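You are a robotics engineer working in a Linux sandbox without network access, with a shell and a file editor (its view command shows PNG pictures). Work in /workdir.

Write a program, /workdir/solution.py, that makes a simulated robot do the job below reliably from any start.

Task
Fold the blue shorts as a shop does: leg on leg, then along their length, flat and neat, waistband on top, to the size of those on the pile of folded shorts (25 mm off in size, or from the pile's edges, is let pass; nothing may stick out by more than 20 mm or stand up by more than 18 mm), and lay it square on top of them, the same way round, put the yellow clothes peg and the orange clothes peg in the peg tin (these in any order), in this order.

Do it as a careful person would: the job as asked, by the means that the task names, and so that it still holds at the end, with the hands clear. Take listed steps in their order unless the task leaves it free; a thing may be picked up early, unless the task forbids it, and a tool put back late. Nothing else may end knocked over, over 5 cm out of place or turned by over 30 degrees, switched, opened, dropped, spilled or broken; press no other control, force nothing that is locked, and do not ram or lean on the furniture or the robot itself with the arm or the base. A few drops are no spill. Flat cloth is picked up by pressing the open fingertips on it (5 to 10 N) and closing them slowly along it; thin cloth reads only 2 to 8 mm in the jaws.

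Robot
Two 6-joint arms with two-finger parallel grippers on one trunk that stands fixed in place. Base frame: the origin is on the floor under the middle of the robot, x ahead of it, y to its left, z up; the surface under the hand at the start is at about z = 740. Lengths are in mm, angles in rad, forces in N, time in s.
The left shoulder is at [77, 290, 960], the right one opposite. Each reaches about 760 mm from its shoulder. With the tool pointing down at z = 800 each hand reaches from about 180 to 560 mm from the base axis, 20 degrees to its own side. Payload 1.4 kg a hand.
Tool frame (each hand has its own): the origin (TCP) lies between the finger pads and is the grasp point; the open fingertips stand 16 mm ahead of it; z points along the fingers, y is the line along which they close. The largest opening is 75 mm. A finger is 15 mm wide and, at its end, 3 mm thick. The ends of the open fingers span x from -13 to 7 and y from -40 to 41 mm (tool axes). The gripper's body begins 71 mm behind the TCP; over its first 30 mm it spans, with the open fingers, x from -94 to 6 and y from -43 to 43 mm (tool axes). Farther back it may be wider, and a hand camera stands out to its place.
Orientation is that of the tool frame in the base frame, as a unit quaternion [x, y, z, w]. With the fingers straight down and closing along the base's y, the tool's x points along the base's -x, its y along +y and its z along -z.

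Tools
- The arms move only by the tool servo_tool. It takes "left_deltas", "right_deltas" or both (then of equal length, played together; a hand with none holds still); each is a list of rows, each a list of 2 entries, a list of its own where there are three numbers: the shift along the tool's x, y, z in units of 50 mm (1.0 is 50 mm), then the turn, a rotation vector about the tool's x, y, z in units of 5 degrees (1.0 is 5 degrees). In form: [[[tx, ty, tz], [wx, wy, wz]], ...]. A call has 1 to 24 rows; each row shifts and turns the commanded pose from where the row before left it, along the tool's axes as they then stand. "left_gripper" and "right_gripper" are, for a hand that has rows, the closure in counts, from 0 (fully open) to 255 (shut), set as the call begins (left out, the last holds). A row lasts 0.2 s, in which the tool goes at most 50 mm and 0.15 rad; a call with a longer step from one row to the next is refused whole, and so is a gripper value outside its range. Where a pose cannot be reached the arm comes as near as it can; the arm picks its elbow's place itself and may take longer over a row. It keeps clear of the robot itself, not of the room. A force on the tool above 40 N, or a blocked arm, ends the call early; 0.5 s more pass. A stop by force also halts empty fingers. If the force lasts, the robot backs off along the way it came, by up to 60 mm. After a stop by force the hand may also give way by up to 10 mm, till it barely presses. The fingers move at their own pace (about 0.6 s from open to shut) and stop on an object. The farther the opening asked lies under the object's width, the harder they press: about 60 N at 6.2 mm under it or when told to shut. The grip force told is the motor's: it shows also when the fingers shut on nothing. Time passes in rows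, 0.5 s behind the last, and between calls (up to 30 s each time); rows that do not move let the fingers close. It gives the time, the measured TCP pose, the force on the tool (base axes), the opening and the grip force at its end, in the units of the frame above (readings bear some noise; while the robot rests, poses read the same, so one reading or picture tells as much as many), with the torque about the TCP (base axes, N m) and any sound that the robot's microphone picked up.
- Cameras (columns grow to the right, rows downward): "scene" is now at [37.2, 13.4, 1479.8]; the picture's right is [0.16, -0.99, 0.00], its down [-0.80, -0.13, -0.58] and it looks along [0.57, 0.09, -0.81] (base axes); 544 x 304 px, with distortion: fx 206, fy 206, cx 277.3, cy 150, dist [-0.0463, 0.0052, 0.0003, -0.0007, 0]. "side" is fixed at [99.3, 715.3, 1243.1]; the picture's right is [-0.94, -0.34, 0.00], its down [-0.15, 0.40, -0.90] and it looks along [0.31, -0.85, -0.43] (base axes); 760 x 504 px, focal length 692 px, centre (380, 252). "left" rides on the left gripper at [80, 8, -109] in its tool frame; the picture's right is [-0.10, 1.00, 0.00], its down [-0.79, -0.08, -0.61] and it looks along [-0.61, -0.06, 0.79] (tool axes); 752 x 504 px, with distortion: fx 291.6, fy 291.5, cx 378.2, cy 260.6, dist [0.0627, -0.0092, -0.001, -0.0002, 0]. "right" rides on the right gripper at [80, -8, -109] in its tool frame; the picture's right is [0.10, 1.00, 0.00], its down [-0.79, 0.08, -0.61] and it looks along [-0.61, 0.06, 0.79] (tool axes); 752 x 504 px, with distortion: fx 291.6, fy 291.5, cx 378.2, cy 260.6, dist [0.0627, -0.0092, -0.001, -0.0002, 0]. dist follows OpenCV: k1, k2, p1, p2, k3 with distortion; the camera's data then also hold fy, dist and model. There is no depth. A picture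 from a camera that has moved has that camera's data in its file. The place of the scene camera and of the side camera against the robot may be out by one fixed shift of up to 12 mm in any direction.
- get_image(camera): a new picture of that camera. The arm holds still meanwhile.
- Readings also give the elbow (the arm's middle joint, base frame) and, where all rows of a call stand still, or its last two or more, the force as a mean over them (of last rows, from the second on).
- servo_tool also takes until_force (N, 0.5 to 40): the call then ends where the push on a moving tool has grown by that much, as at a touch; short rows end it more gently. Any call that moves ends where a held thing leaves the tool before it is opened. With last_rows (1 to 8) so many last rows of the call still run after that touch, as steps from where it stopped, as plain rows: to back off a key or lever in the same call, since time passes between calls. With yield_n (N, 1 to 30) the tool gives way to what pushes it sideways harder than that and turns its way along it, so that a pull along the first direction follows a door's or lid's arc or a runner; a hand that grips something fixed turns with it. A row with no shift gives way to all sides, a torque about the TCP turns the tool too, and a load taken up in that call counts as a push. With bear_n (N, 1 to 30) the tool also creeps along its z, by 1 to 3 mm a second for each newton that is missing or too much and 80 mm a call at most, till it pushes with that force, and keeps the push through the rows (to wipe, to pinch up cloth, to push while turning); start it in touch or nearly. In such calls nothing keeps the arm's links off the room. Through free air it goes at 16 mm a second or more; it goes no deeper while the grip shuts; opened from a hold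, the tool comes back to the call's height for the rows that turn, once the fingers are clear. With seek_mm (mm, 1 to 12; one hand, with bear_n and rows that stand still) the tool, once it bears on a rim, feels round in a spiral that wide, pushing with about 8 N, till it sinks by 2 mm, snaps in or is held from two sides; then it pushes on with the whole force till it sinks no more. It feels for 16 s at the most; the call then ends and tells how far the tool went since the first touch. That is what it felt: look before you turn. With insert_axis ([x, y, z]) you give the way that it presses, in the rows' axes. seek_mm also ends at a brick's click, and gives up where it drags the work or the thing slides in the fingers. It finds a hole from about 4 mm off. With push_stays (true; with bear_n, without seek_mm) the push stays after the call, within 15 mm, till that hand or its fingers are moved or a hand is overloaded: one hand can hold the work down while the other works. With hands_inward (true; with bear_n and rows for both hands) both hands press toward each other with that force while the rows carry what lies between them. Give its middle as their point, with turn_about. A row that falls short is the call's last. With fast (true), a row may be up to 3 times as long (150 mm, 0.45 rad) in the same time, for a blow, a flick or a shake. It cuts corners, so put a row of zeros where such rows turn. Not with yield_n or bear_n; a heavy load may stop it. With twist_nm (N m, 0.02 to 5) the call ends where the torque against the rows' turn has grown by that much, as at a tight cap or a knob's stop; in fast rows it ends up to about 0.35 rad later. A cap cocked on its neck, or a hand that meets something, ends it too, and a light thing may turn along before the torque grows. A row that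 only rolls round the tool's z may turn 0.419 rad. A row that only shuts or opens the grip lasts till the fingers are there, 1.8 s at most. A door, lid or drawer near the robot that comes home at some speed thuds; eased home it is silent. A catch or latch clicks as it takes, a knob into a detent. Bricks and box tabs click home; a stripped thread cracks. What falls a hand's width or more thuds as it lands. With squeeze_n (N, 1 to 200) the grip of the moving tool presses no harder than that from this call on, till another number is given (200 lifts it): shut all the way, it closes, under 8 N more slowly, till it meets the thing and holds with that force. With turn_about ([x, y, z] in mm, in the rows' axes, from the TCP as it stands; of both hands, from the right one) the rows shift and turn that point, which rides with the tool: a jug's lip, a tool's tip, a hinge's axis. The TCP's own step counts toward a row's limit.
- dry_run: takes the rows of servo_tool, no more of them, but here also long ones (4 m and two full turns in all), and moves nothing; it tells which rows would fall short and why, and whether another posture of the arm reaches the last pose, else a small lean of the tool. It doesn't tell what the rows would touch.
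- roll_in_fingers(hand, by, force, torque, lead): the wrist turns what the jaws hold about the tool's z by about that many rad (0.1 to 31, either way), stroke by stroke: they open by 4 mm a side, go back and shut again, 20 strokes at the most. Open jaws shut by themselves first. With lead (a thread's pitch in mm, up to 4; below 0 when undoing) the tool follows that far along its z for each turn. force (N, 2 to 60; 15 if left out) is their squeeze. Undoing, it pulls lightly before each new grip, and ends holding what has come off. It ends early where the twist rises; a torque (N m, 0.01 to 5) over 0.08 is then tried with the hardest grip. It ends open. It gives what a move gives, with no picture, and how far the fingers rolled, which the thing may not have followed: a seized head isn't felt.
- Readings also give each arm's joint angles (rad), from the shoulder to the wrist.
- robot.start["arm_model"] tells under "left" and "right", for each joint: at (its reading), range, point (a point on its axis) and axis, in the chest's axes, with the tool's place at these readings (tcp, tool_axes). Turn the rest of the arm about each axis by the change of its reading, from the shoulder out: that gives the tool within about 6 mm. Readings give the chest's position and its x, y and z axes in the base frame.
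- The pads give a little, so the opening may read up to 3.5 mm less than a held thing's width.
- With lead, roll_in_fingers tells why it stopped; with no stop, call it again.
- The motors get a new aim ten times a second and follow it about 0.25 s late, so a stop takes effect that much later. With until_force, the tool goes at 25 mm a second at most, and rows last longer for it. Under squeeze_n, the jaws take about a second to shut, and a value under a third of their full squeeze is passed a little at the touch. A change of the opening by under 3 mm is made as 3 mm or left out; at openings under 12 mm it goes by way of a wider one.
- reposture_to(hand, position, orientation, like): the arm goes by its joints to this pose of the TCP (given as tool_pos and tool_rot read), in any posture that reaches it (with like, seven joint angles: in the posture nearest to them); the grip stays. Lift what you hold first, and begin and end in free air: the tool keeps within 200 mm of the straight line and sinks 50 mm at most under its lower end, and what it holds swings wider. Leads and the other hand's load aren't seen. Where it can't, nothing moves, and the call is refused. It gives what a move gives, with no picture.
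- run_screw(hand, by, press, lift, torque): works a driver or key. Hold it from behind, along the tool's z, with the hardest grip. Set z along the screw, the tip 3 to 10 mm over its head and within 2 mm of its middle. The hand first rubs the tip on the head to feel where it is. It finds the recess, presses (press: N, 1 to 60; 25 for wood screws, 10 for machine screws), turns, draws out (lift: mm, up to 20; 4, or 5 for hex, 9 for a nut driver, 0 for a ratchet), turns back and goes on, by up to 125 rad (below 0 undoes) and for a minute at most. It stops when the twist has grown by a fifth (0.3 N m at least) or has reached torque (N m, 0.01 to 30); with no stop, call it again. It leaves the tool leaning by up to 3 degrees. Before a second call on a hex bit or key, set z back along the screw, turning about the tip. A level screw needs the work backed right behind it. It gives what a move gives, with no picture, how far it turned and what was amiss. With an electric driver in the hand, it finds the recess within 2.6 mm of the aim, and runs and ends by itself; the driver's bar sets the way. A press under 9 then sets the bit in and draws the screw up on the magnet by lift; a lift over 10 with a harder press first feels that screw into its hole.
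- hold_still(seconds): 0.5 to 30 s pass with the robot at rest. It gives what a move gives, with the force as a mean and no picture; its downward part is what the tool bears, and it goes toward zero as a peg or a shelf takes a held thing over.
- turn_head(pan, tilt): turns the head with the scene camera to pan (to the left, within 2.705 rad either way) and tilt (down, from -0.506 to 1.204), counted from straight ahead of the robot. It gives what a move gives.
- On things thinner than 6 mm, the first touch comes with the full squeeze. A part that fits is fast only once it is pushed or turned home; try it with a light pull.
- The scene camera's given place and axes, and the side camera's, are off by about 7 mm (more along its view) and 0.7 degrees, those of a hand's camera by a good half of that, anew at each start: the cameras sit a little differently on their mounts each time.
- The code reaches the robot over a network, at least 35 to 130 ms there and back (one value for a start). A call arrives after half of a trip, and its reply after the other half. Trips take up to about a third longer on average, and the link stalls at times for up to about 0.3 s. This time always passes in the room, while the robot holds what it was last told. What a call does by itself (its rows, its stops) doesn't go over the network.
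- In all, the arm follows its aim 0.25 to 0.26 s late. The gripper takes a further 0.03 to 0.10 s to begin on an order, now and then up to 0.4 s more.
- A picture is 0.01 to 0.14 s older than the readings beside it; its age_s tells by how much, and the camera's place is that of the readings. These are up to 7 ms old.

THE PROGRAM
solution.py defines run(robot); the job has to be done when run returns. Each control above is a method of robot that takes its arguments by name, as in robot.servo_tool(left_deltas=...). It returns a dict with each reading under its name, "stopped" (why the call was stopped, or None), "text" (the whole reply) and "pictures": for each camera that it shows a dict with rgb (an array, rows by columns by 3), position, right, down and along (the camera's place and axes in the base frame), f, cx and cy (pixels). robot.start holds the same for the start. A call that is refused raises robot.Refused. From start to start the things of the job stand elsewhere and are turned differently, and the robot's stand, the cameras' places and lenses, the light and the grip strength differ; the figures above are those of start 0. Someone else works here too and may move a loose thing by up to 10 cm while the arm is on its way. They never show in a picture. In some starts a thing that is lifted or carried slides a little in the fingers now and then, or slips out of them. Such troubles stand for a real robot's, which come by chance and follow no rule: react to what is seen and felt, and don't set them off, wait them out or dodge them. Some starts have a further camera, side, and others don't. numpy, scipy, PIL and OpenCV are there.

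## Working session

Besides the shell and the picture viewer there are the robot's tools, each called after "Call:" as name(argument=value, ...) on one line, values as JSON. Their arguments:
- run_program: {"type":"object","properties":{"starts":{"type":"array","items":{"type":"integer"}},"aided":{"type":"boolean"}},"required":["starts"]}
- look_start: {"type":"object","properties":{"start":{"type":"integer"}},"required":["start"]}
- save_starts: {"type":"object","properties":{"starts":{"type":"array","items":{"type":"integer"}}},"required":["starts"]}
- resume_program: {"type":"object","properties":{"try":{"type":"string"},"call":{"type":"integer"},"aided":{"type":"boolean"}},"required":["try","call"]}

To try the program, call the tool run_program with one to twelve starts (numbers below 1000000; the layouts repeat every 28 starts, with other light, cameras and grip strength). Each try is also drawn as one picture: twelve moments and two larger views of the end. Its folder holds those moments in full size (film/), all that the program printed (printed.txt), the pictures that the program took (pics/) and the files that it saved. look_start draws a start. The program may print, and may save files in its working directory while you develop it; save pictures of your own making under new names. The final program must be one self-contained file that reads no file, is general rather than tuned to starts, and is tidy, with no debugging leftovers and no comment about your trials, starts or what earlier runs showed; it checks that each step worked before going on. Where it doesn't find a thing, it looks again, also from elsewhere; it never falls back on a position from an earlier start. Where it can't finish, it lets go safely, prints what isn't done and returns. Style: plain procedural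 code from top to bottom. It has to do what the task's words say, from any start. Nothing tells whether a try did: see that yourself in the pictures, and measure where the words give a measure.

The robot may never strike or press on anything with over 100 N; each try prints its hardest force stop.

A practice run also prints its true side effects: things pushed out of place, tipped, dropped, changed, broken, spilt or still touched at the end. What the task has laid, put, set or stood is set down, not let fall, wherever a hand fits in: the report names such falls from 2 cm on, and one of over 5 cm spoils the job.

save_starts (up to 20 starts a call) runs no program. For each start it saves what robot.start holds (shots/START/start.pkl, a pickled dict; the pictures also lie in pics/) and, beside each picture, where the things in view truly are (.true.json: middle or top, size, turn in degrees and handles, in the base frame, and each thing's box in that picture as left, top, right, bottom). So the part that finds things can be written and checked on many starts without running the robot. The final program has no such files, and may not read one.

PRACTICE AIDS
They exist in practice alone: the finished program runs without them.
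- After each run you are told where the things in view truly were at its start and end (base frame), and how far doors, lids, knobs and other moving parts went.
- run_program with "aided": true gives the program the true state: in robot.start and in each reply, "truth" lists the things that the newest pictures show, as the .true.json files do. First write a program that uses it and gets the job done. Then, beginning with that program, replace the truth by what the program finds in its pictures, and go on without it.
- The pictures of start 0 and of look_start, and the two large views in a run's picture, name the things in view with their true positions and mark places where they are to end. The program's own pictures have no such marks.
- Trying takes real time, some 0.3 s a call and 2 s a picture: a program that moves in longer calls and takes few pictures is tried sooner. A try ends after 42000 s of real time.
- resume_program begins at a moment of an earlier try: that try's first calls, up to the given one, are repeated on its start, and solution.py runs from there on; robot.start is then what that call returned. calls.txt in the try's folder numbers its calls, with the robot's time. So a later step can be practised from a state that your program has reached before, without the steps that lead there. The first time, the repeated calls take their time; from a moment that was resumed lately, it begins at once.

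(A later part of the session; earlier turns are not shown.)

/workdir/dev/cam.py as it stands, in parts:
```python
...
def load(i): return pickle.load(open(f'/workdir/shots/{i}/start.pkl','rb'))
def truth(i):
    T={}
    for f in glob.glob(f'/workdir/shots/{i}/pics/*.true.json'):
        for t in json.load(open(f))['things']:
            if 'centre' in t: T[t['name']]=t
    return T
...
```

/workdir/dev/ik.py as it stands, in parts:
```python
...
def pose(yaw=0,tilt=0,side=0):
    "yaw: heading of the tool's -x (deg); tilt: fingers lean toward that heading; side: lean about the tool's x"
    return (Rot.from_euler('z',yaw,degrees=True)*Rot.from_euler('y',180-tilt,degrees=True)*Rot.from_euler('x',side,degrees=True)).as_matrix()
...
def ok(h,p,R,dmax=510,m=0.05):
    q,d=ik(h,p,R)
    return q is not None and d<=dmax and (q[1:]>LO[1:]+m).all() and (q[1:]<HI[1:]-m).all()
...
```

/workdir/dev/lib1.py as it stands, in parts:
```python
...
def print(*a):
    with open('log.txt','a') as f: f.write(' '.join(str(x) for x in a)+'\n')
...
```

View /workdir/view/m.png

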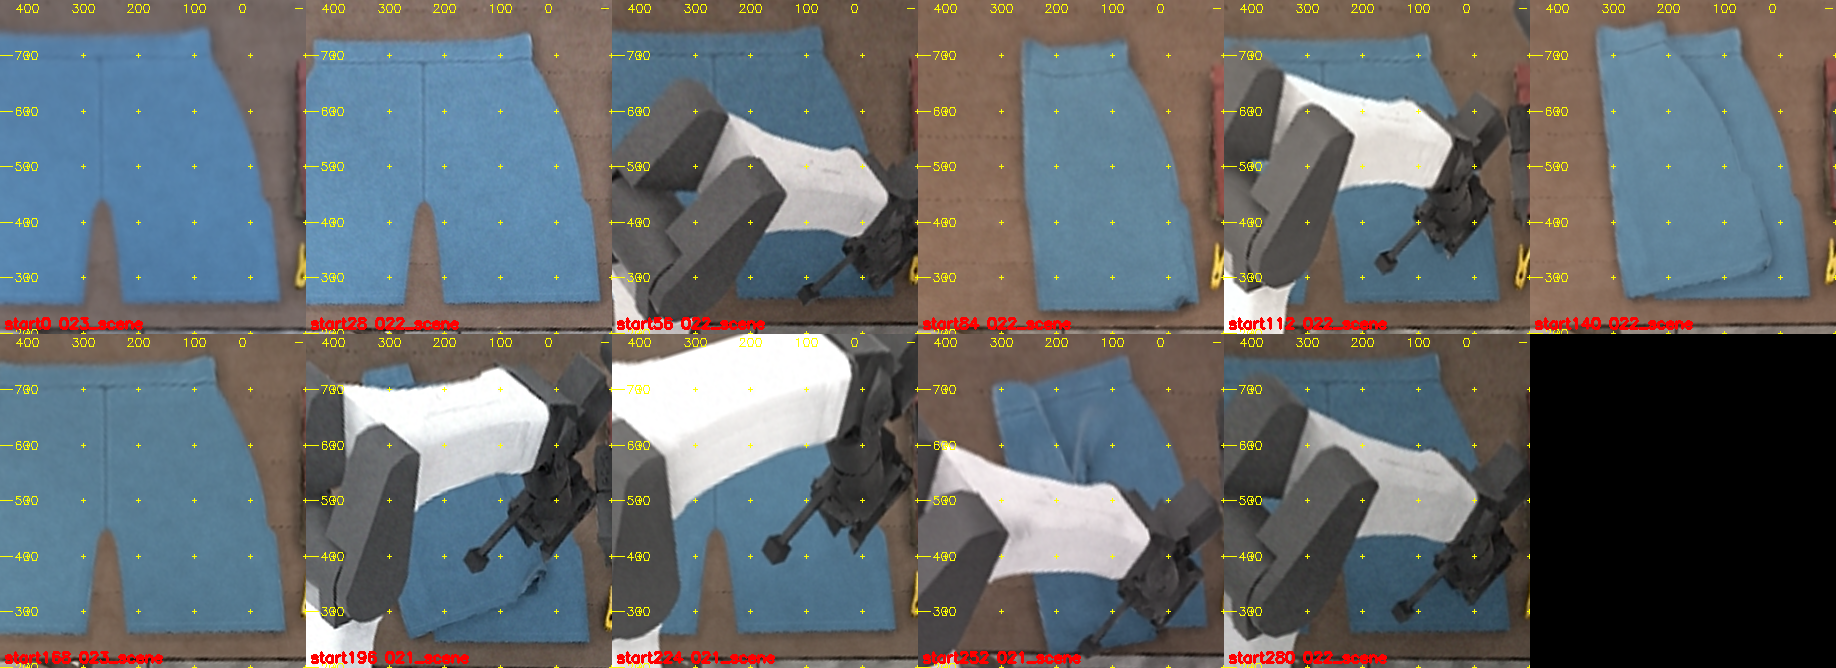

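```bash
cd /workdir; ls; ls dev runs | head -100; cat dev/lib1.py; cat dev/e4.py
```

```text
dev
pics
runs
shots
solution.py
start0
view
dev:
cam.py
e1.py
e2.py
e3.py
e4.py
ik.py
kin.py
lib0.py
lib1.py
mont.py
om.py
summ.py

runs:
003_start0
005_start0
005_start28
005_start56
005_start84
006_start0
006_start112
006_start140
006_start168
006_start196
006_start224
006_start252
006_start28
006_start56
006_start84
007_start0
007_start112
007_start140
007_start168
007_start196
007_start224
007_start252
007_start28
007_start280
007_start308
007_start56
007_start84
import time, pickle
import numpy as np, cv2
from scipy.spatial.transform import Rotation as Rot, Slerp
np.set_printoptions(precision=1,suppress=True,linewidth=200)
HANDS=('left','right'); L,RR=HANDS
def print(*a):
    with open('log.txt','a') as f: f.write(' '.join(str(x) for x in a)+'\n')
def pose(yaw=0,tilt=0,side=0):
    return (Rot.from_euler('z',yaw,degrees=True)*Rot.from_euler('y',180-tilt,degrees=True)*Rot.from_euler('x',side,degrees=True)).as_matrix()
S={}; TIP=np.array([0,0,14.]); T0=time.time()
def note(r):
    if 'left_tool_pos' in r: S['r']=r
    return r
def meas(h):
    R=Rot.from_quat(S['r'][h+'_tool_rot']).as_matrix()
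    return np.array(S['r'][h+'_tool_pos'],float)+R@TIP,R
def tip(h): return meas(h)[0]
def ctip(h): return S['cmd'][h][0].copy()
def crot(h): return S['cmd'][h][1]
def init(robot):
    S['robot']=robot; note(robot.start); S['cmd']={h:meas(h) for h in HANDS}
def rows_for(start,path):
    p,R=start; p=p-R@TIP; rows=[]
    for p2,R2 in path:
        p2=p2-R2@TIP
        rows.append([(R.T@(p2-p)/50).tolist(),(np.degrees(Rot.from_matrix(R.T@R2).as_rotvec())/5).tolist()])
        p,R=p2,R2
    return rows
def line(a,b,n):
    sl=Slerp([0,1],Rot.from_matrix([a[1],b[1]]))
    return [(a[0]+(b[0]-a[0])*k/n,sl(k/n).as_matrix()) for k in range(1,n+1)]
def steps(a,b,step,turn):
    d=max(np.linalg.norm(b[0]-a[0]),np.linalg.norm(b[0]-b[1]@TIP-a[0]+a[1]@TIP))
    return max(int(np.ceil(d/step-1e-6)),int(np.ceil(Rot.from_matrix(a[1].T@b[1]).magnitude()/turn-1e-6)),1)
def through(paths,step=30,turn=0.12,grip=None,tries=3,**kw):
    cur={h:S['cmd'][h] for h in paths}; out={h:[] for h in paths}
    for k in range(len(next(iter(paths.values())))):
        G={h:(np.array(paths[h][k][0],float),cur[h][1] if paths[h][k][1] is None else paths[h][k][1]) for h in paths}
        n=max(steps(cur[h],G[h],step,turn) for h in G)
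        for h in G: out[h]+=line(cur[h],G[h],n); cur[h]=G[h]
    n=len(next(iter(out.values())))
    for a in range(0,n,24):
        args=dict(kw)
        for h in out:
            args[h+'_deltas']=rows_for(S['cmd'][h],out[h][a:a+24]); S['cmd'][h]=out[h][a:a+24][-1]
            if grip and h in grip: args[h+'_gripper']=int(np.clip(round(255*(1-grip[h]/75)),0,255))
        r=note(S['robot'].servo_tool(**args))
        for k in r:
            if 'short' in k: print('   !!',k,r[k])
        if 'short' in r['text'] and not any('short' in k for k in r): print('   !!',[l for l in r['text'].split('\n') if 'short' in l and 'shorts' not in l])
        if r['stopped']:
            print('   STOP',r['stopped'])
            for h in out: S['cmd'][h]=meas(h)
            if 'left the tool' in r['stopped'] and tries:
                row=a+int(r['stopped'].split('row ')[1].split()[0])-1
                return through({h:out[h][min(row,n-1):] for h in out},step=max(step,45),turn=0.145,grip=grip,tries=tries-1,**kw)
            break
    return r
def go(goals,**kw): return through({h:[g] for h,g in goals.items()},**kw)
def still(hands,n=1,**kw): return through({h:[S['cmd'][h]]*n for h in hands},**kw)
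def pic(c):
    r=S['robot'].get_image(camera=c); S['last']=r
    return r['pictures'][c]
def shorts():
    for t in S['last'].get('truth',[]):
        if t['name']=='blue shorts': return t
def tr():
    t=shorts()
    if t: print('   truth top',t['top_z'],'corners',[[int(x) for x in c] for c in t['own_corners']],'neck',[int(x) for x in t['neck']])
def look(): pic('scene'); tr()
FS=[206.0,275.3,234.6,234.4,217.4,264.3,219.7,264.6,253.7,211.5,227.0,212.6]
def variant(robot):
    return int(np.argmin([abs(robot.start['pictures']['scene']['f']-x) for x in FS]))
def st(tag,hands=(L,)):
    r=S['r']; out=f"{tag} t={r['time_s']}"
    for h in hands: out+=f" | {h[0]} {tip(h).round().astype(int)} d={(tip(h)-ctip(h)).round().astype(int)} Fz={r[h+'_wrist_force'][2]} w={r[h+'_grip_width']}"
    print(out)
def press(spots,width=75,depth=15,z=742,lift=50):
    P={h:np.array([s[0][0],s[0][1],z],float) for h,s in spots.items()}
    go({h:(P[h]+[0,0,lift],spots[h][1]) for h in P},step=45,turn=0.145,grip={h:width for h in P})
    go({h:(P[h]+[0,0,10],None) for h in P})
    G={}
    for h in P:
        off=P[h]-tip(h); off[2]=-depth; G[h]=(P[h]+off,None)
    go(G,step=15); st('press',list(P))
def shift(d,step=20,**kw):
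    go({h:(ctip(h)+np.array(v,float),None) for h,v in d.items()},step=step,**kw)
PARK={'left':([170,560,1000],pose(60,10)),'right':([170,-520,1000],pose(-60,10))}
def park(hands=HANDS,up=70):
    through({h:([(ctip(h)+[0,0,up],None)] if up else [])+[([300,PARK[h][0][1]*0.6,980],pose(0,10)),PARK[h]] for h in hands},step=48,turn=0.145)
def probe(robot):
    go({L:([400,150,850],pose(-30,0)),RR:([300,-450,1000],pose(-30,0))},step=45,turn=0.145)
    for z in (745,800,900,950):
      for y in (300,0,-120):
        out=[]
        for yaw,tilt in ((0,0),(0,-20),(0,20),(-45,0),(-45,20),(-90,0),(-90,20),(45,0)):
            R=pose(yaw,tilt); xs=np.arange(400,160,-10)
            r=robot.dry_run(left_deltas=rows_for(S['cmd'][L],[(np.array([x,y,z],float),R) for x in xs]))
            t=r['text']
            out.append(((yaw,tilt),t[t.find('short:')+6:][:110] if 'would fall short' in t else 'ok'))
        print(z,y,out)
def run(robot):
    init(robot); v=variant(robot); print('variant',v)
    x0,y0=265,260
    if v==11: return probe(robot)
    robot.turn_head(pan=0.3,tilt=1.05)
    B,H=[(0,35),(0,70),(80,35),(80,70),(160,35),(160,70),(240,35),(240,70),(160,110),(-40,50),(120,20)][v]
    du,dv=12,12; V=317-dv
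    press({L:((x0+du,y0+V),pose(45,0))},width=30)
    for g in (14,0): still([L],grip={L:g})
    st('close'); pic(L)
    pts=[]
    for s in np.linspace(0,1,17)[1:]:
        h=H*min(1,np.sqrt(s/0.15),np.sqrt((1.02-s)/0.12))
        pts.append(([x0+du+B*np.sin(np.pi*s)**0.8,y0+V*(1-2*s),745+h],pose(45-100*s**0.8,15*s)))
    for k in (0,6,11):
        through({L:pts[k:{0:6,6:11,11:16}[k]]},step=25); st('arc'); look()
    pic(L); still([L],grip={L:35}); pic(L)
    shift({L:(-5,-15,40)})
    park([L]); look(); pic('side')
```

```bash
cd /workdir; cat dev/cam.py dev/ik.py dev/om.py dev/mont.py
```

```text
import numpy as np, cv2, pickle, json, glob
def project(p, P):
    P=np.asarray(P,float); d=P-np.asarray(p['position'])
    x=d@np.asarray(p['right']); y=d@np.asarray(p['down']); z=d@np.asarray(p['along'])
    zz=np.where(z>1,z,np.nan)
    x=x/zz; y=y/zz
    if 'dist' in p:
        k1,k2,p1,p2,k3=p['dist']; r2=x*x+y*y
        g=1+k1*r2+k2*r2*r2+k3*r2**3
        g=np.where(r2<3.2,g,np.nan)
        x,y=x*g+2*p1*x*y+p2*(r2+2*x*x), y*g+p1*(r2+2*y*y)+2*p2*x*y
    return np.stack([p['f']*x+p['cx'], p.get('fy',p['f'])*y+p['cy']],-1)
def ortho(p, z=742, x0=100,x1=950,y0=-600,y1=750,res=1.0):
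    X,Y=np.meshgrid(np.arange(x1,x0,-res),np.arange(y1,y0,-res),indexing='ij')
    uv=project(p,np.stack([X,Y,np.full_like(X,z)],-1)).astype(np.float32)
    uv=np.nan_to_num(uv,nan=-10)
    return cv2.remap(p['rgb'],uv[...,0],uv[...,1],cv2.INTER_CUBIC)
def grid(im,x0=100,x1=950,y0=-600,y1=750,res=1.0,step=100):
    im=im.copy()
    for x in range(int(np.ceil(x0/step)*step),int(x1),step):
        r=int((x1-x)/res); cv2.line(im,(0,r),(12,r),(255,255,0),1); cv2.putText(im,str(x),(14,r+4),0,0.4,(255,255,0),1)
        for y in range(int(np.ceil(y0/step)*step),int(y1),step):
            c=int((y1-y)/res); cv2.drawMarker(im,(c,r),(255,255,0),cv2.MARKER_CROSS,5,1)
    for y in range(int(np.ceil(y0/step)*step),int(y1),step):
        c=int((y1-y)/res); cv2.putText(im,str(y),(c-12,12),0,0.4,(255,255,0),1)
    return im
def load(i): return pickle.load(open(f'/workdir/shots/{i}/start.pkl','rb'))
def truth(i):
    T={}
    for f in glob.glob(f'/workdir/shots/{i}/pics/*.true.json'):
        for t in json.load(open(f))['things']:
            if 'centre' in t: T[t['name']]=t
    return T
def save(name,rgb): cv2.imwrite(f'/workdir/view/{name}.png',cv2.cvtColor(rgb,cv2.COLOR_RGB2BGR))
def loadpic(path):
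    p=json.load(open(path[:-4]+'.json')); p['rgb']=cv2.cvtColor(cv2.imread(path),cv2.COLOR_BGR2RGB)
    for k in ('position','right','down','along'): p[k]=np.array(p[k])
    return p
import numpy as np
from scipy.spatial.transform import Rotation as Rot
BASE={'left':np.array([60.,300.,960.]),'right':np.array([60.,-300.,960.])}
LO=np.array([-2.583,-1.536,0.035,-1.536,0.035,-2.059]); HI=np.array([3.019,2.059,3.054,1.536,3.107,2.059])
def pose(yaw=0,tilt=0,side=0):
    "yaw: heading of the tool's -x (deg); tilt: fingers lean toward that heading; side: lean about the tool's x"
    return (Rot.from_euler('z',yaw,degrees=True)*Rot.from_euler('y',180-tilt,degrees=True)*Rot.from_euler('x',side,degrees=True)).as_matrix()
def ik(h,p,R):
    w=np.asarray(p)-166.3*R[:,2]-44.1*R[:,0]-BASE[h]
    az=np.arctan2(w[1],w[0]); e=np.array([np.cos(az),np.sin(az),0]); n=np.array([-e[1],e[0],0])
    ur,uz,un=R[:,2]@e,R[2,2],R[:,2]@n
    pitch=np.arctan2(ur,uz)
    if pitch<-np.pi/2: pitch+=2*np.pi
    r=w@e-20-74*np.sin(pitch); z=w[2]-74*np.cos(pitch)
    d=np.hypot(r,z); L1,L2=264,252.2
    c=(d*d-L1*L1-L2*L2)/(2*L1*L2)
    if abs(c)>1: return None,d
    b=np.arccos(c)
    q1=np.arctan2(r,z)-np.arctan2(L2*np.sin(b),L1+L2*np.cos(b))
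    q3=b+np.arctan2(60,245); q4=pitch-q1-q3
    q5=np.pi/2+np.arcsin(np.clip(un,-1,1))
    x5=np.cos(pitch)*e-np.sin(pitch)*np.array([0,0,1.]); y5=np.cross(R[:,2],x5)
    q6=np.arctan2(R[:,0]@y5,R[:,0]@x5)
    return np.array([az,q1,q3,q4,q5,q6]),d
def ok(h,p,R,dmax=510,m=0.05):
    q,d=ik(h,p,R)
    return q is not None and d<=dmax and (q[1:]>LO[1:]+m).all() and (q[1:]<HI[1:]-m).all()
if __name__=='__main__':
    from cam import load
    s=load(0)
    np.set_printoptions(precision=3,suppress=True)
    for h in BASE: print(ik(h,s[h+'_tool_pos'],Rot.from_quat(s[h+'_tool_rot']).as_matrix()),s[h+'_joint angles'])
    for z in (755,790,850,950,1050):
      print(z,[(t,min([r for r in range(50,900,5) if ok('left',[60+r,300,z],pose(0,t))],default=0),max([r for r in range(50,900,5) if ok('left',[60+r,300,z],pose(0,t))],default=0)) for t in (-20,0,15,30,40,45,60,90)])
    for z in (755,790,850,950,1050):
      print('side',z,[(t,max([r for r in range(50,900,5) if ok('left',[60+r,300,z],pose(90,0,-t)) or ok('left',[60+r,300,z],pose(90,0,t))],default=0)) for t in (0,15,30,40,45,60,75,90)])
import sys,os
from cam import *
# om.py out cols res x0 x1 y0 y1 files
out,cols,res=sys.argv[1],int(sys.argv[2]),float(sys.argv[3]); x0,x1,y0,y1=map(float,sys.argv[4:8]); ims=[]
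z=float(os.environ.get('Z',744))
for f in sys.argv[8:]:
    p=loadpic(f); im=grid(ortho(p,z,x0,x1,y0,y1,res),x0,x1,y0,y1,res)
    cv2.putText(im,f.split('/')[-3].split('_')[-1]+' '+os.path.basename(f)[:-4],(4,im.shape[0]-6),0,0.5,(255,0,0),2); ims.append(im)
while len(ims)%cols: ims.append(np.zeros_like(ims[0]))
save(out,np.vstack([np.hstack(ims[i:i+cols]) for i in range(0,len(ims),cols)]))
import sys,cv2,numpy as np,glob,os
# usage: mont.py out cols width files...
out,cols,w=sys.argv[1],int(sys.argv[2]),int(sys.argv[3]); ims=[]
for f in sys.argv[4:]:
    im=cv2.imread(f); h=int(w*0.667)
    s=min(w/im.shape[1],h/im.shape[0]); im=cv2.resize(im,None,fx=s,fy=s,interpolation=cv2.INTER_AREA if s<1 else cv2.INTER_CUBIC)
    c=np.zeros((h,w,3),np.uint8); c[:min(h,im.shape[0]),:min(w,im.shape[1])]=im[:h,:w]
    cv2.putText(c,os.path.basename(f)[:-4],(4,16),0,0.55,(0,0,255),2); ims.append(c)
while len(ims)%cols: ims.append(np.zeros_like(ims[0]))
cv2.imwrite(f'/workdir/view/{out}.png',np.vstack([np.hstack(ims[i:i+cols]) for i in range(0,len(ims),cols)]))
```

View /workdir/start0/pics/000_scene.png

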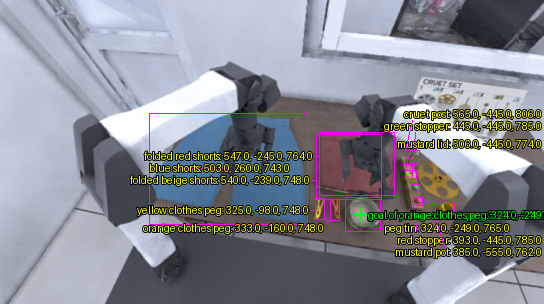

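```bash
cd /workdir/dev; python3 - <<'E'
from cam import *
for i in range(28):
    T=truth(i); s=T['blue shorts']; r=T.get('folded red shorts',{}); 
    oc=np.array(s['own_corners'])
    f=lambda n:[int(x) for x in T[n]['centre'][:2]] if n in T else None
    print(i,'x0,y0',int(oc[0][0]),int((oc[0][1]+oc[1][1])/2),'pile',f('folded red shorts'),r.get('turn_deg',r.get('turn')),'pegs',f('yellow clothes peg'),f('orange clothes peg'),'tin',f('peg tin'), 'side' in load(i)['pictures'])
print(json.dumps(truth(0)['blue shorts'])); print(json.dumps(truth(0)['folded red shorts']))
E
ls ../runs/007_start84/pics; python3 om.py a 2 1.6 100 900 -450 650 ../runs/007_start84/pics/*scene.png
```

```text
0 x0,y0 265 260 pile [547, -245] None pegs [325, -98] [333, -160] tin [324, -249] True
1 x0,y0 265 310 pile [599, -162] None pegs [370, -46] [353, -119] tin [327, -240] True
2 x0,y0 265 310 pile [589, -171] None pegs [286, -30] [262, -114] tin [351, -243] True
3 x0,y0 265 210 pile [640, -256] None pegs [245, -189] [386, -197] tin [403, -329] True
4 x0,y0 215 210 pile [507, -280] None pegs [272, -158] [240, -222] tin [261, -343] True
5 x0,y0 265 260 pile [618, -214] None pegs [318, -84] [300, -142] tin [367, -267] True
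6 x0,y0 315 210 pile [622, -274] None pegs [296, -163] [389, -164] tin [358, -329] True
7 x0,y0 265 210 pile [614, -254] None pegs [345, -135] [349, -202] tin [363, -318] True
8 x0,y0 165 210 pile [482, -279] None pegs [211, -161] [258, -270] tin [229, -360] True
9 x0,y0 215 210 pile [614, -248] None pegs [256, -135] [363, -168] tin [344, -357] True
10 x0,y0 315 160 pile [683, -305] None pegs [377, -183] [320, -256] tin [443, -288] True
11 x0,y0 315 160 pile [659, -338] None pegs [382, -192] [402, -269] tin [405, -388] True
12 x0,y0 315 210 pile [598, -293] None pegs [371, -149] [354, -221] tin [377, -335] True
13 x0,y0 265 260 pile [565, -228] None pegs [308, -74] [308, -130] tin [340, -263] True
14 x0,y0 265 310 pile None None pegs [344, -61] [351, -130] tin [363, -247] True
15 x0,y0 215 210 pile [509, -272] None pegs [283, -146] [248, -207] tin [262, -349] True
16 x0,y0 315 210 pile None None pegs [346, -133] [451, -217] tin [423, -335] True
17 x0,y0 265 210 pile [622, -278] None pegs [293, -154] [361, -244] tin [338, -357] True
18 x0,y0 265 210 pile [621, -246] None pegs [399, -128] [285, -215] tin [381, -323] True
19 x0,y0 265 260 pile [630, -233] None pegs [347, -91] [337, -153] tin [404, -246] True
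20 x0,y0 265 260 pile [662, -234] None pegs [321, -96] [406, -152] tin [335, -281] True
21 x0,y0 315 210 pile [611, -267] None pegs [351, -143] [392, -205] tin [353, -331] True
22 x0,y0 265 210 pile [550, -271] None pegs [304, -153] [344, -215] tin [329, -354] True
23 x0,y0 215 260 pile [519, -234] None pegs [313, -75] [245, -159] tin [247, -277] True
24 x0,y0 265 360 pile None None pegs [353, -9] [346, -113] tin [398, -229] True
25 x0,y0 265 310 pile [630, -174] None pegs [426, -88] [291, -36] tin [365, -240] True
26 x0,y0 315 160 pile [614, -321] None pegs [354, -192] [316, -262] tin [383, -371] True
27 x0,y0 265 210 pile [571, -278] None pegs [326, -130] [331, -222] tin [334, -337] True
{"name": "blue shorts", "centre": [503.0, 260.0, 743.0], "corners": [[265.0, -57.0, 746.0], [744.0, 65.0, 750.0], [745.0, 458.0, 747.0], [265.0, 577.0, 746.0]], "top_z": 757.0, "own_corners": [[265.0, -57.0, 746.0], [265.0, 577.0, 746.0], [745.0, 458.0, 747.0], [744.0, 65.0, 750.0]], "lies_open": 1.0, "neck": [745.0, 260.0, 743.0], "box": [190, 27, 786, 363]}
{"name": "folded red shorts", "centre": [547.0, -245.0, 764.0], "size": [317.0, 278.0, 16.0], "yaw": -89.0, "tilt": 0, "foot_top_z": [756.0, 772.0], "box": [-5, 219, 251, 357]}
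000_left.json
000_left.png
000_right.json
000_right.png
000_scene.json
000_scene.png
000_side.json
000_side.png
008_left.json
008_left.png
011_scene.json
011_scene.png
013_scene.json
013_scene.png
015_scene.json
015_scene.png
016_left.json
016_left.png
018_left.json
018_left.png
022_scene.json
022_scene.png
023_side.json
023_side.png
```

View /workdir/view/a.png

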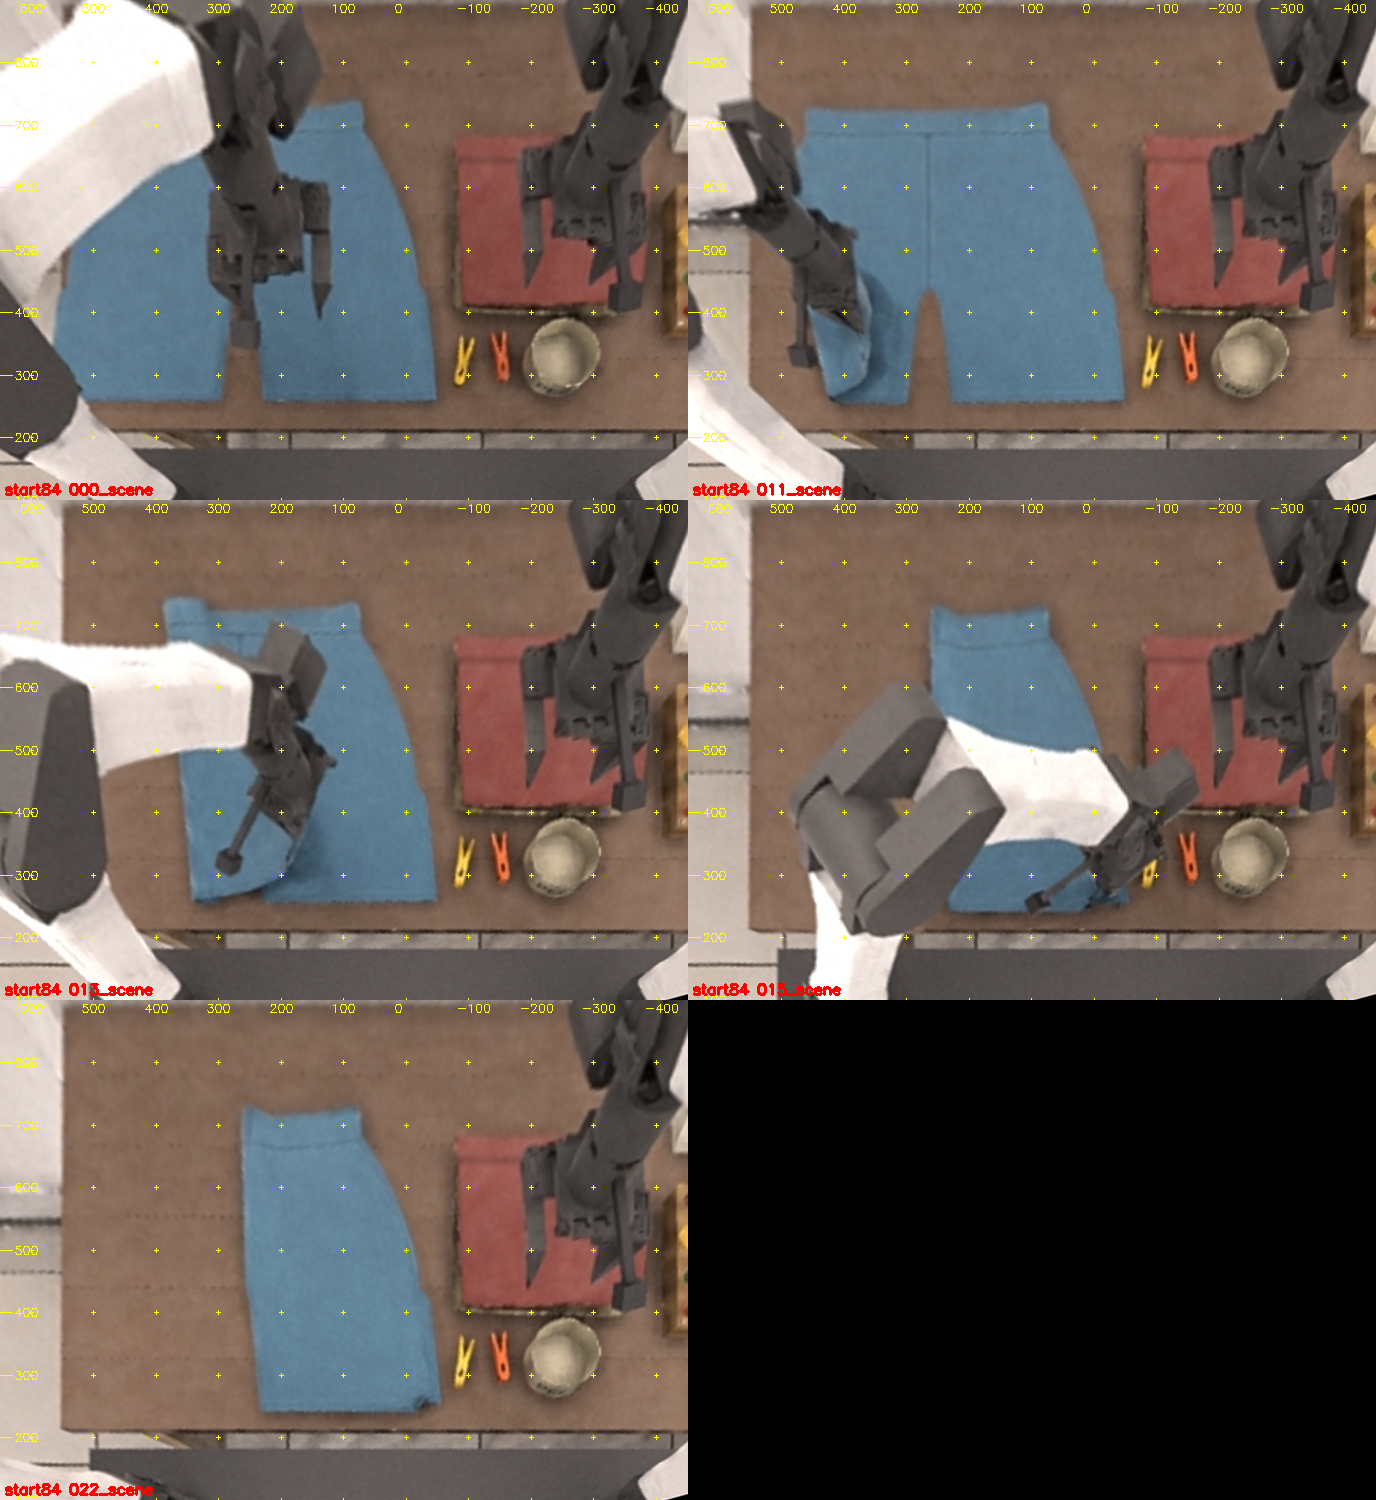

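```bash
cd /workdir/dev; for s in 0 28 56 84 112 140 168 196 224 252 280; do echo $s $(grep -h close ../runs/007_start$s/log.txt); done; grep -h truth ../runs/007_start84/log.txt; python3 mont.py a 3 500 ../runs/007_start{0,28,56,84,112,140}/pics/00[6-9]_left.png ../runs/007_start84/pics/01[68]_left.png ../runs/007_start84/pics/023_side.png
```

```text
0 close t=8.6 | l [281 566 744] d=[ 4 4 17] Fz=9.9 w=0.0
28 close t=8.4 | l [282 566 744] d=[ 3 3 17] Fz=9.1 w=0.0
56 close t=8.9 | l [280 566 744] d=[ 5 4 17] Fz=9.9 w=0.0
84 close t=9.0 | l [280 566 744] d=[ 3 3 17] Fz=9.8 w=2.2
112 close t=8.4 | l [281 566 744] d=[ 5 2 17] Fz=10.1 w=0.0
140 close t=13.9 | l [283 565 744] d=[ 4 2 17] Fz=10.1 w=5.1
168 close t=8.7 | l [282 567 744] d=[ 3 4 17] Fz=9.9 w=0.0
196 close t=7.9 | l [281 566 744] d=[ 3 4 17] Fz=10.3 w=1.9
224 close t=8.7 | l [282 566 744] d=[ 4 2 17] Fz=9.5 w=0.0
252 close t=12.8 | l [280 565 744] d=[ 3 4 17] Fz=8.9 w=3.0
280 close t=8.2 | l [281 566 744] d=[ 6 3 17] Fz=9.0 w=0.0
   truth top 814.0 corners [[266, -58, 744], [349, 348, 801], [739, 463, 745], [742, 69, 749]] neck [741, 264, 742]
   truth top 821.0 corners [[266, -58, 744], [343, 162, 807], [752, 320, 749], [742, 69, 749]] neck [741, 265, 742]
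   truth top 779.0 corners [[263, -64, 742], [285, -19, 766], [723, 68, 757], [739, 69, 748]] neck [727, 254, 759]
   truth top 767.0 corners [[263, -64, 742], [265, -32, 764], [723, 68, 757], [739, 69, 748]] neck [727, 255, 757]
```

View /workdir/view/a.png

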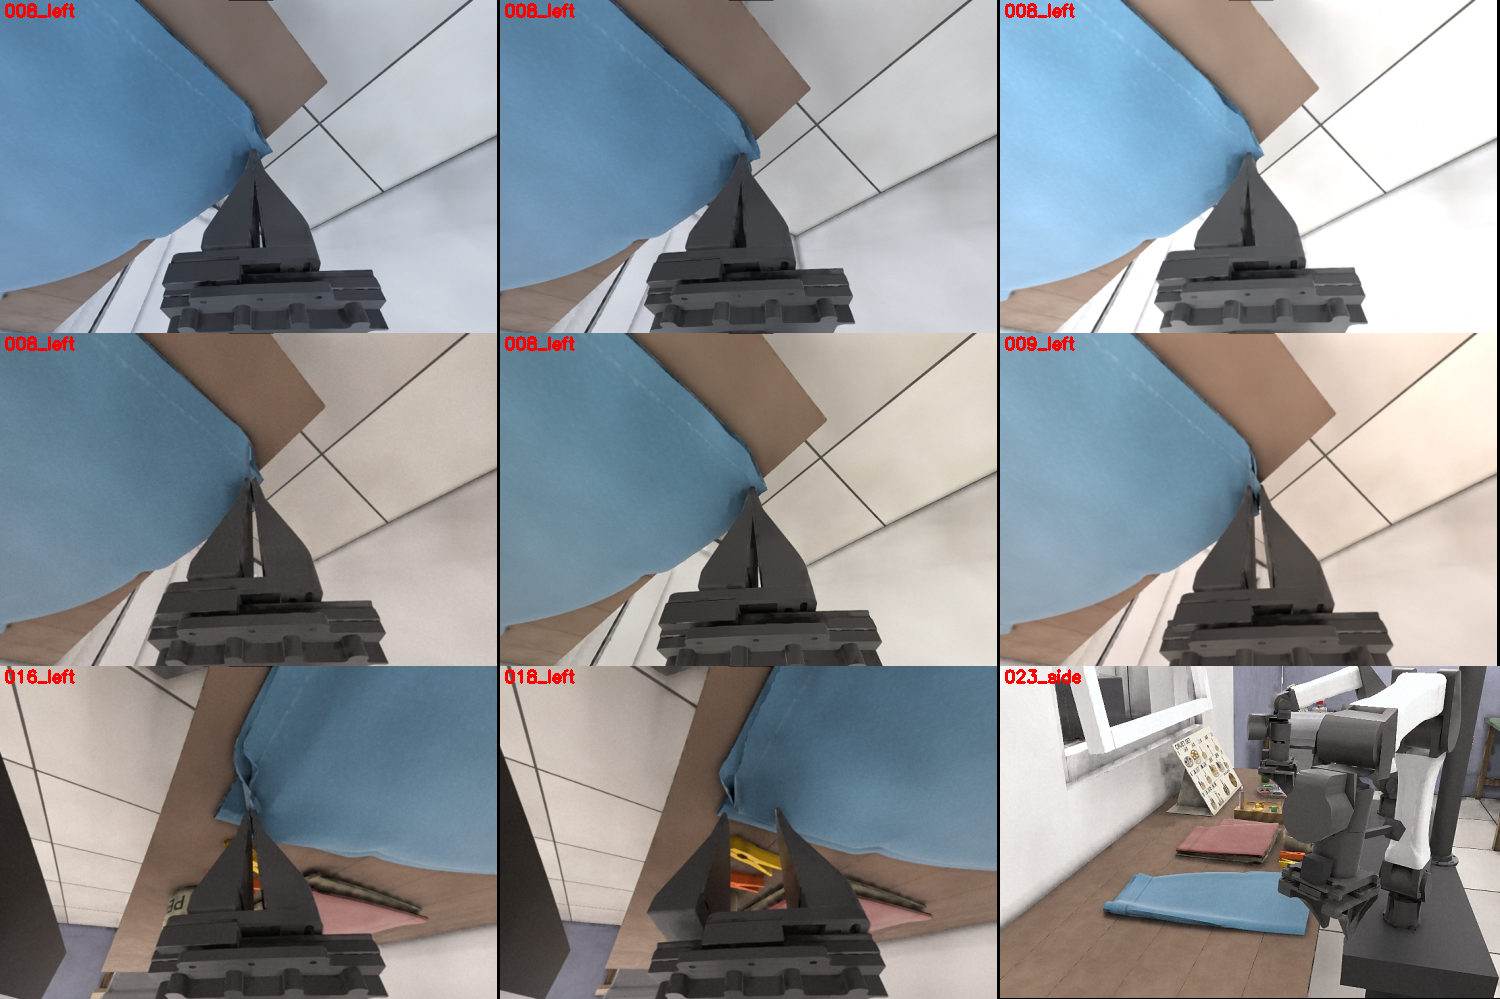

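```bash
cd /workdir/dev; cat > lay.py <<'E'
from cam import *
import pickle
LAY={}
for i in range(28):
    T=truth(i); s=T['blue shorts']; oc=np.array(s['own_corners'])
    d=dict(x0=oc[0][0],y0=(oc[0][1]+oc[1][1])/2,f=load(i)['pictures']['scene']['f'])
    r=T.get('folded red shorts')
    if r: d['pile']=r['centre'][:2]; d['yaw']=(r['yaw']+90+90)%180-90
    elif 'folded beige shorts' in T: r=T['folded beige shorts']; d['pile']=[r['centre'][0]+6,r['centre'][1]-5]; d['yaw']=(r['yaw']+90+90)%180-90+2
    d['tin']=T['peg tin']['centre'][:2]
    LAY[i]=d
pickle.dump(LAY,open('lay.pkl','wb'))
E
python3 lay.py; cat > r1.py <<'E'
from ik import *
import pickle
LAY=pickle.load(open('lay.pkl','rb'))
def Rh(h,t,phi): return Rot.from_euler('y',-phi,degrees=True).as_matrix()@pose(-90 if h=='left' else 90,t)
def okt(h,p,R): return ok(h,np.array(p)-14*R[:,2],R,dmax=505)
for i,d in LAY.items():
    if 'pile' not in d: print(i,'no pile'); continue
    x0,y0=d['x0'],d['y0']; xp,yp=d['pile']; out=f"{i:2d} {x0:.0f},{y0:.0f} p {xp:.0f},{yp:.0f},{d['yaw']:.0f}"
    for h,v in (('left',35),('right',255)):
        ts=[t for t in range(0,46,5) if okt(h,(x0+202,y0-v,735),Rh(h,t,0))]
        out+=f" | pick t {min(ts,default=-1)}-{max(ts,default=-1)}"
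        ph=[p for p in range(0,91,10) if okt(h,(xp-139,yp+158-v,785),Rh(h,30,p))]
        out+=f" end phi {min(ph,default=-1)}-{max(ph,default=-1)} xmax"
        for z in (1050,950,850):
            best=max([(x,p) for x in range(300,850,10) for p in (0,30,45,60,75,90) if okt(h,(x,yp+158-v,z),Rh(h,30,p))],default=(0,0))
            out+=f" {best[0]-(xp-139):.0f}/{best[1]}"
    print(out)
E
python3 r1.py
```

```text
 0 265,260 p 547,-245,1 | pick t 0-45 end phi 0-80 xmax 282/90 292/90 282/90 | pick t 5-45 end phi 0-60 xmax 412/90 412/90 402/90
 1 265,310 p 599,-162,-1 | pick t 0-45 end phi 0-70 xmax 290/90 300/90 290/90 | pick t 20-45 end phi 0-60 xmax 360/90 370/90 360/90
 2 265,310 p 589,-171,5 | pick t 0-45 end phi 0-70 xmax 290/90 300/90 290/90 | pick t 20-45 end phi 0-60 xmax 370/90 380/90 370/90
 3 265,210 p 640,-256,3 | pick t 0-45 end phi 20-90 xmax 179/90 199/90 179/90 | pick t 0-45 end phi 0-70 xmax 309/90 319/90 309/90
 4 215,210 p 507,-280,-2 | pick t 0-45 end phi 0-80 xmax 292/90 302/90 292/90 | pick t 0-45 end phi -1--1 xmax 442/90 452/90 442/90
 5 265,260 p 618,-214,6 | pick t 0-45 end phi 0-80 xmax 241/90 251/90 241/75 | pick t 5-45 end phi 0-60 xmax 341/90 351/90 341/90
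 6 315,210 p 622,-274,3 | pick t 0-45 end phi 20-90 xmax 187/90 197/90 187/75 | pick t 10-45 end phi 0-70 xmax 327/90 337/90 327/90
 7 265,210 p 614,-254,5 | pick t 0-45 end phi 10-90 xmax 215/90 225/90 215/75 | pick t 0-45 end phi 0-70 xmax 345/90 345/90 335/90
 8 165,210 p 482,-279,-1 | pick t 0-45 end phi 0-80 xmax 317/90 337/90 317/90 | pick t 0-45 end phi -1--1 xmax 467/90 477/90 467/90
 9 215,210 p 614,-248,2 | pick t 0-45 end phi 10-90 xmax 215/90 225/90 215/90 | pick t 0-45 end phi 0-70 xmax 345/90 345/90 335/90
10 315,160 p 683,-305,3 | pick t 0-45 end phi 40-90 xmax 96/90 106/90 96/75 | pick t 0-45 end phi 10-80 xmax 256/90 266/90 256/90
11 315,160 p 659,-338,-3 | pick t 0-45 end phi 40-90 xmax 80/90 90/90 80/75 | pick t 0-45 end phi 70-80 xmax 270/90 280/90 270/90
12 315,210 p 598,-293,3 | pick t 0-45 end phi 20-90 xmax 191/90 201/90 191/90 | pick t 10-45 end phi 0-70 xmax 351/90 361/90 341/90
13 265,260 p 565,-228,4 | pick t 0-45 end phi 0-80 xmax 284/90 294/90 284/75 | pick t 5-45 end phi 0-60 xmax 394/90 404/90 394/90
14 no pile
15 215,210 p 509,-272,0 | pick t 0-45 end phi 0-80 xmax 300/90 310/90 300/90 | pick t 0-45 end phi 0-0 xmax 440/90 450/90 440/90
16 no pile
17 265,210 p 622,-278,3 | pick t 0-45 end phi 20-90 xmax 187/90 197/90 177/90 | pick t 0-45 end phi 0-70 xmax 327/90 337/90 327/90
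18 265,210 p 621,-246,3 | pick t 0-45 end phi 10-90 xmax 208/90 218/90 208/90 | pick t 0-45 end phi 0-70 xmax 338/90 338/90 328/90
19 265,260 p 630,-233,-2 | pick t 0-45 end phi 10-90 xmax 209/90 219/90 209/90 | pick t 5-45 end phi 0-70 xmax 329/90 339/90 329/75
20 265,260 p 662,-234,-5 | pick t 0-45 end phi 20-90 xmax 177/90 187/90 177/90 | pick t 5-45 end phi 0-70 xmax 297/90 307/90 297/75
21 315,210 p 611,-267,2 | pick t 0-45 end phi 10-90 xmax 208/90 218/90 198/90 | pick t 10-45 end phi 0-70 xmax 338/90 348/90 338/90
22 265,210 p 550,-271,2 | pick t 0-45 end phi 0-90 xmax 259/90 269/90 259/90 | pick t 0-45 end phi 0-70 xmax 399/90 409/90 399/90
23 215,260 p 519,-234,3 | pick t 0-45 end phi 0-80 xmax 320/90 330/90 320/90 | pick t 0-45 end phi 0-60 xmax 440/90 450/90 440/75
24 no pile
25 265,310 p 630,-174,4 | pick t 0-45 end phi 0-80 xmax 249/90 259/90 249/90 | pick t 20-45 end phi 0-60 xmax 329/90 339/90 329/90
26 315,160 p 614,-321,-1 | pick t 0-45 end phi 30-90 xmax 145/90 155/90 145/75 | pick t 0-45 end phi 70-70 xmax 325/90 335/90 325/75
27 265,210 p 571,-278,0 | pick t 0-45 end phi 0-90 xmax 238/90 248/90 228/90 | pick t 0-45 end phi 0-70 xmax 378/90 388/90 378/90
```

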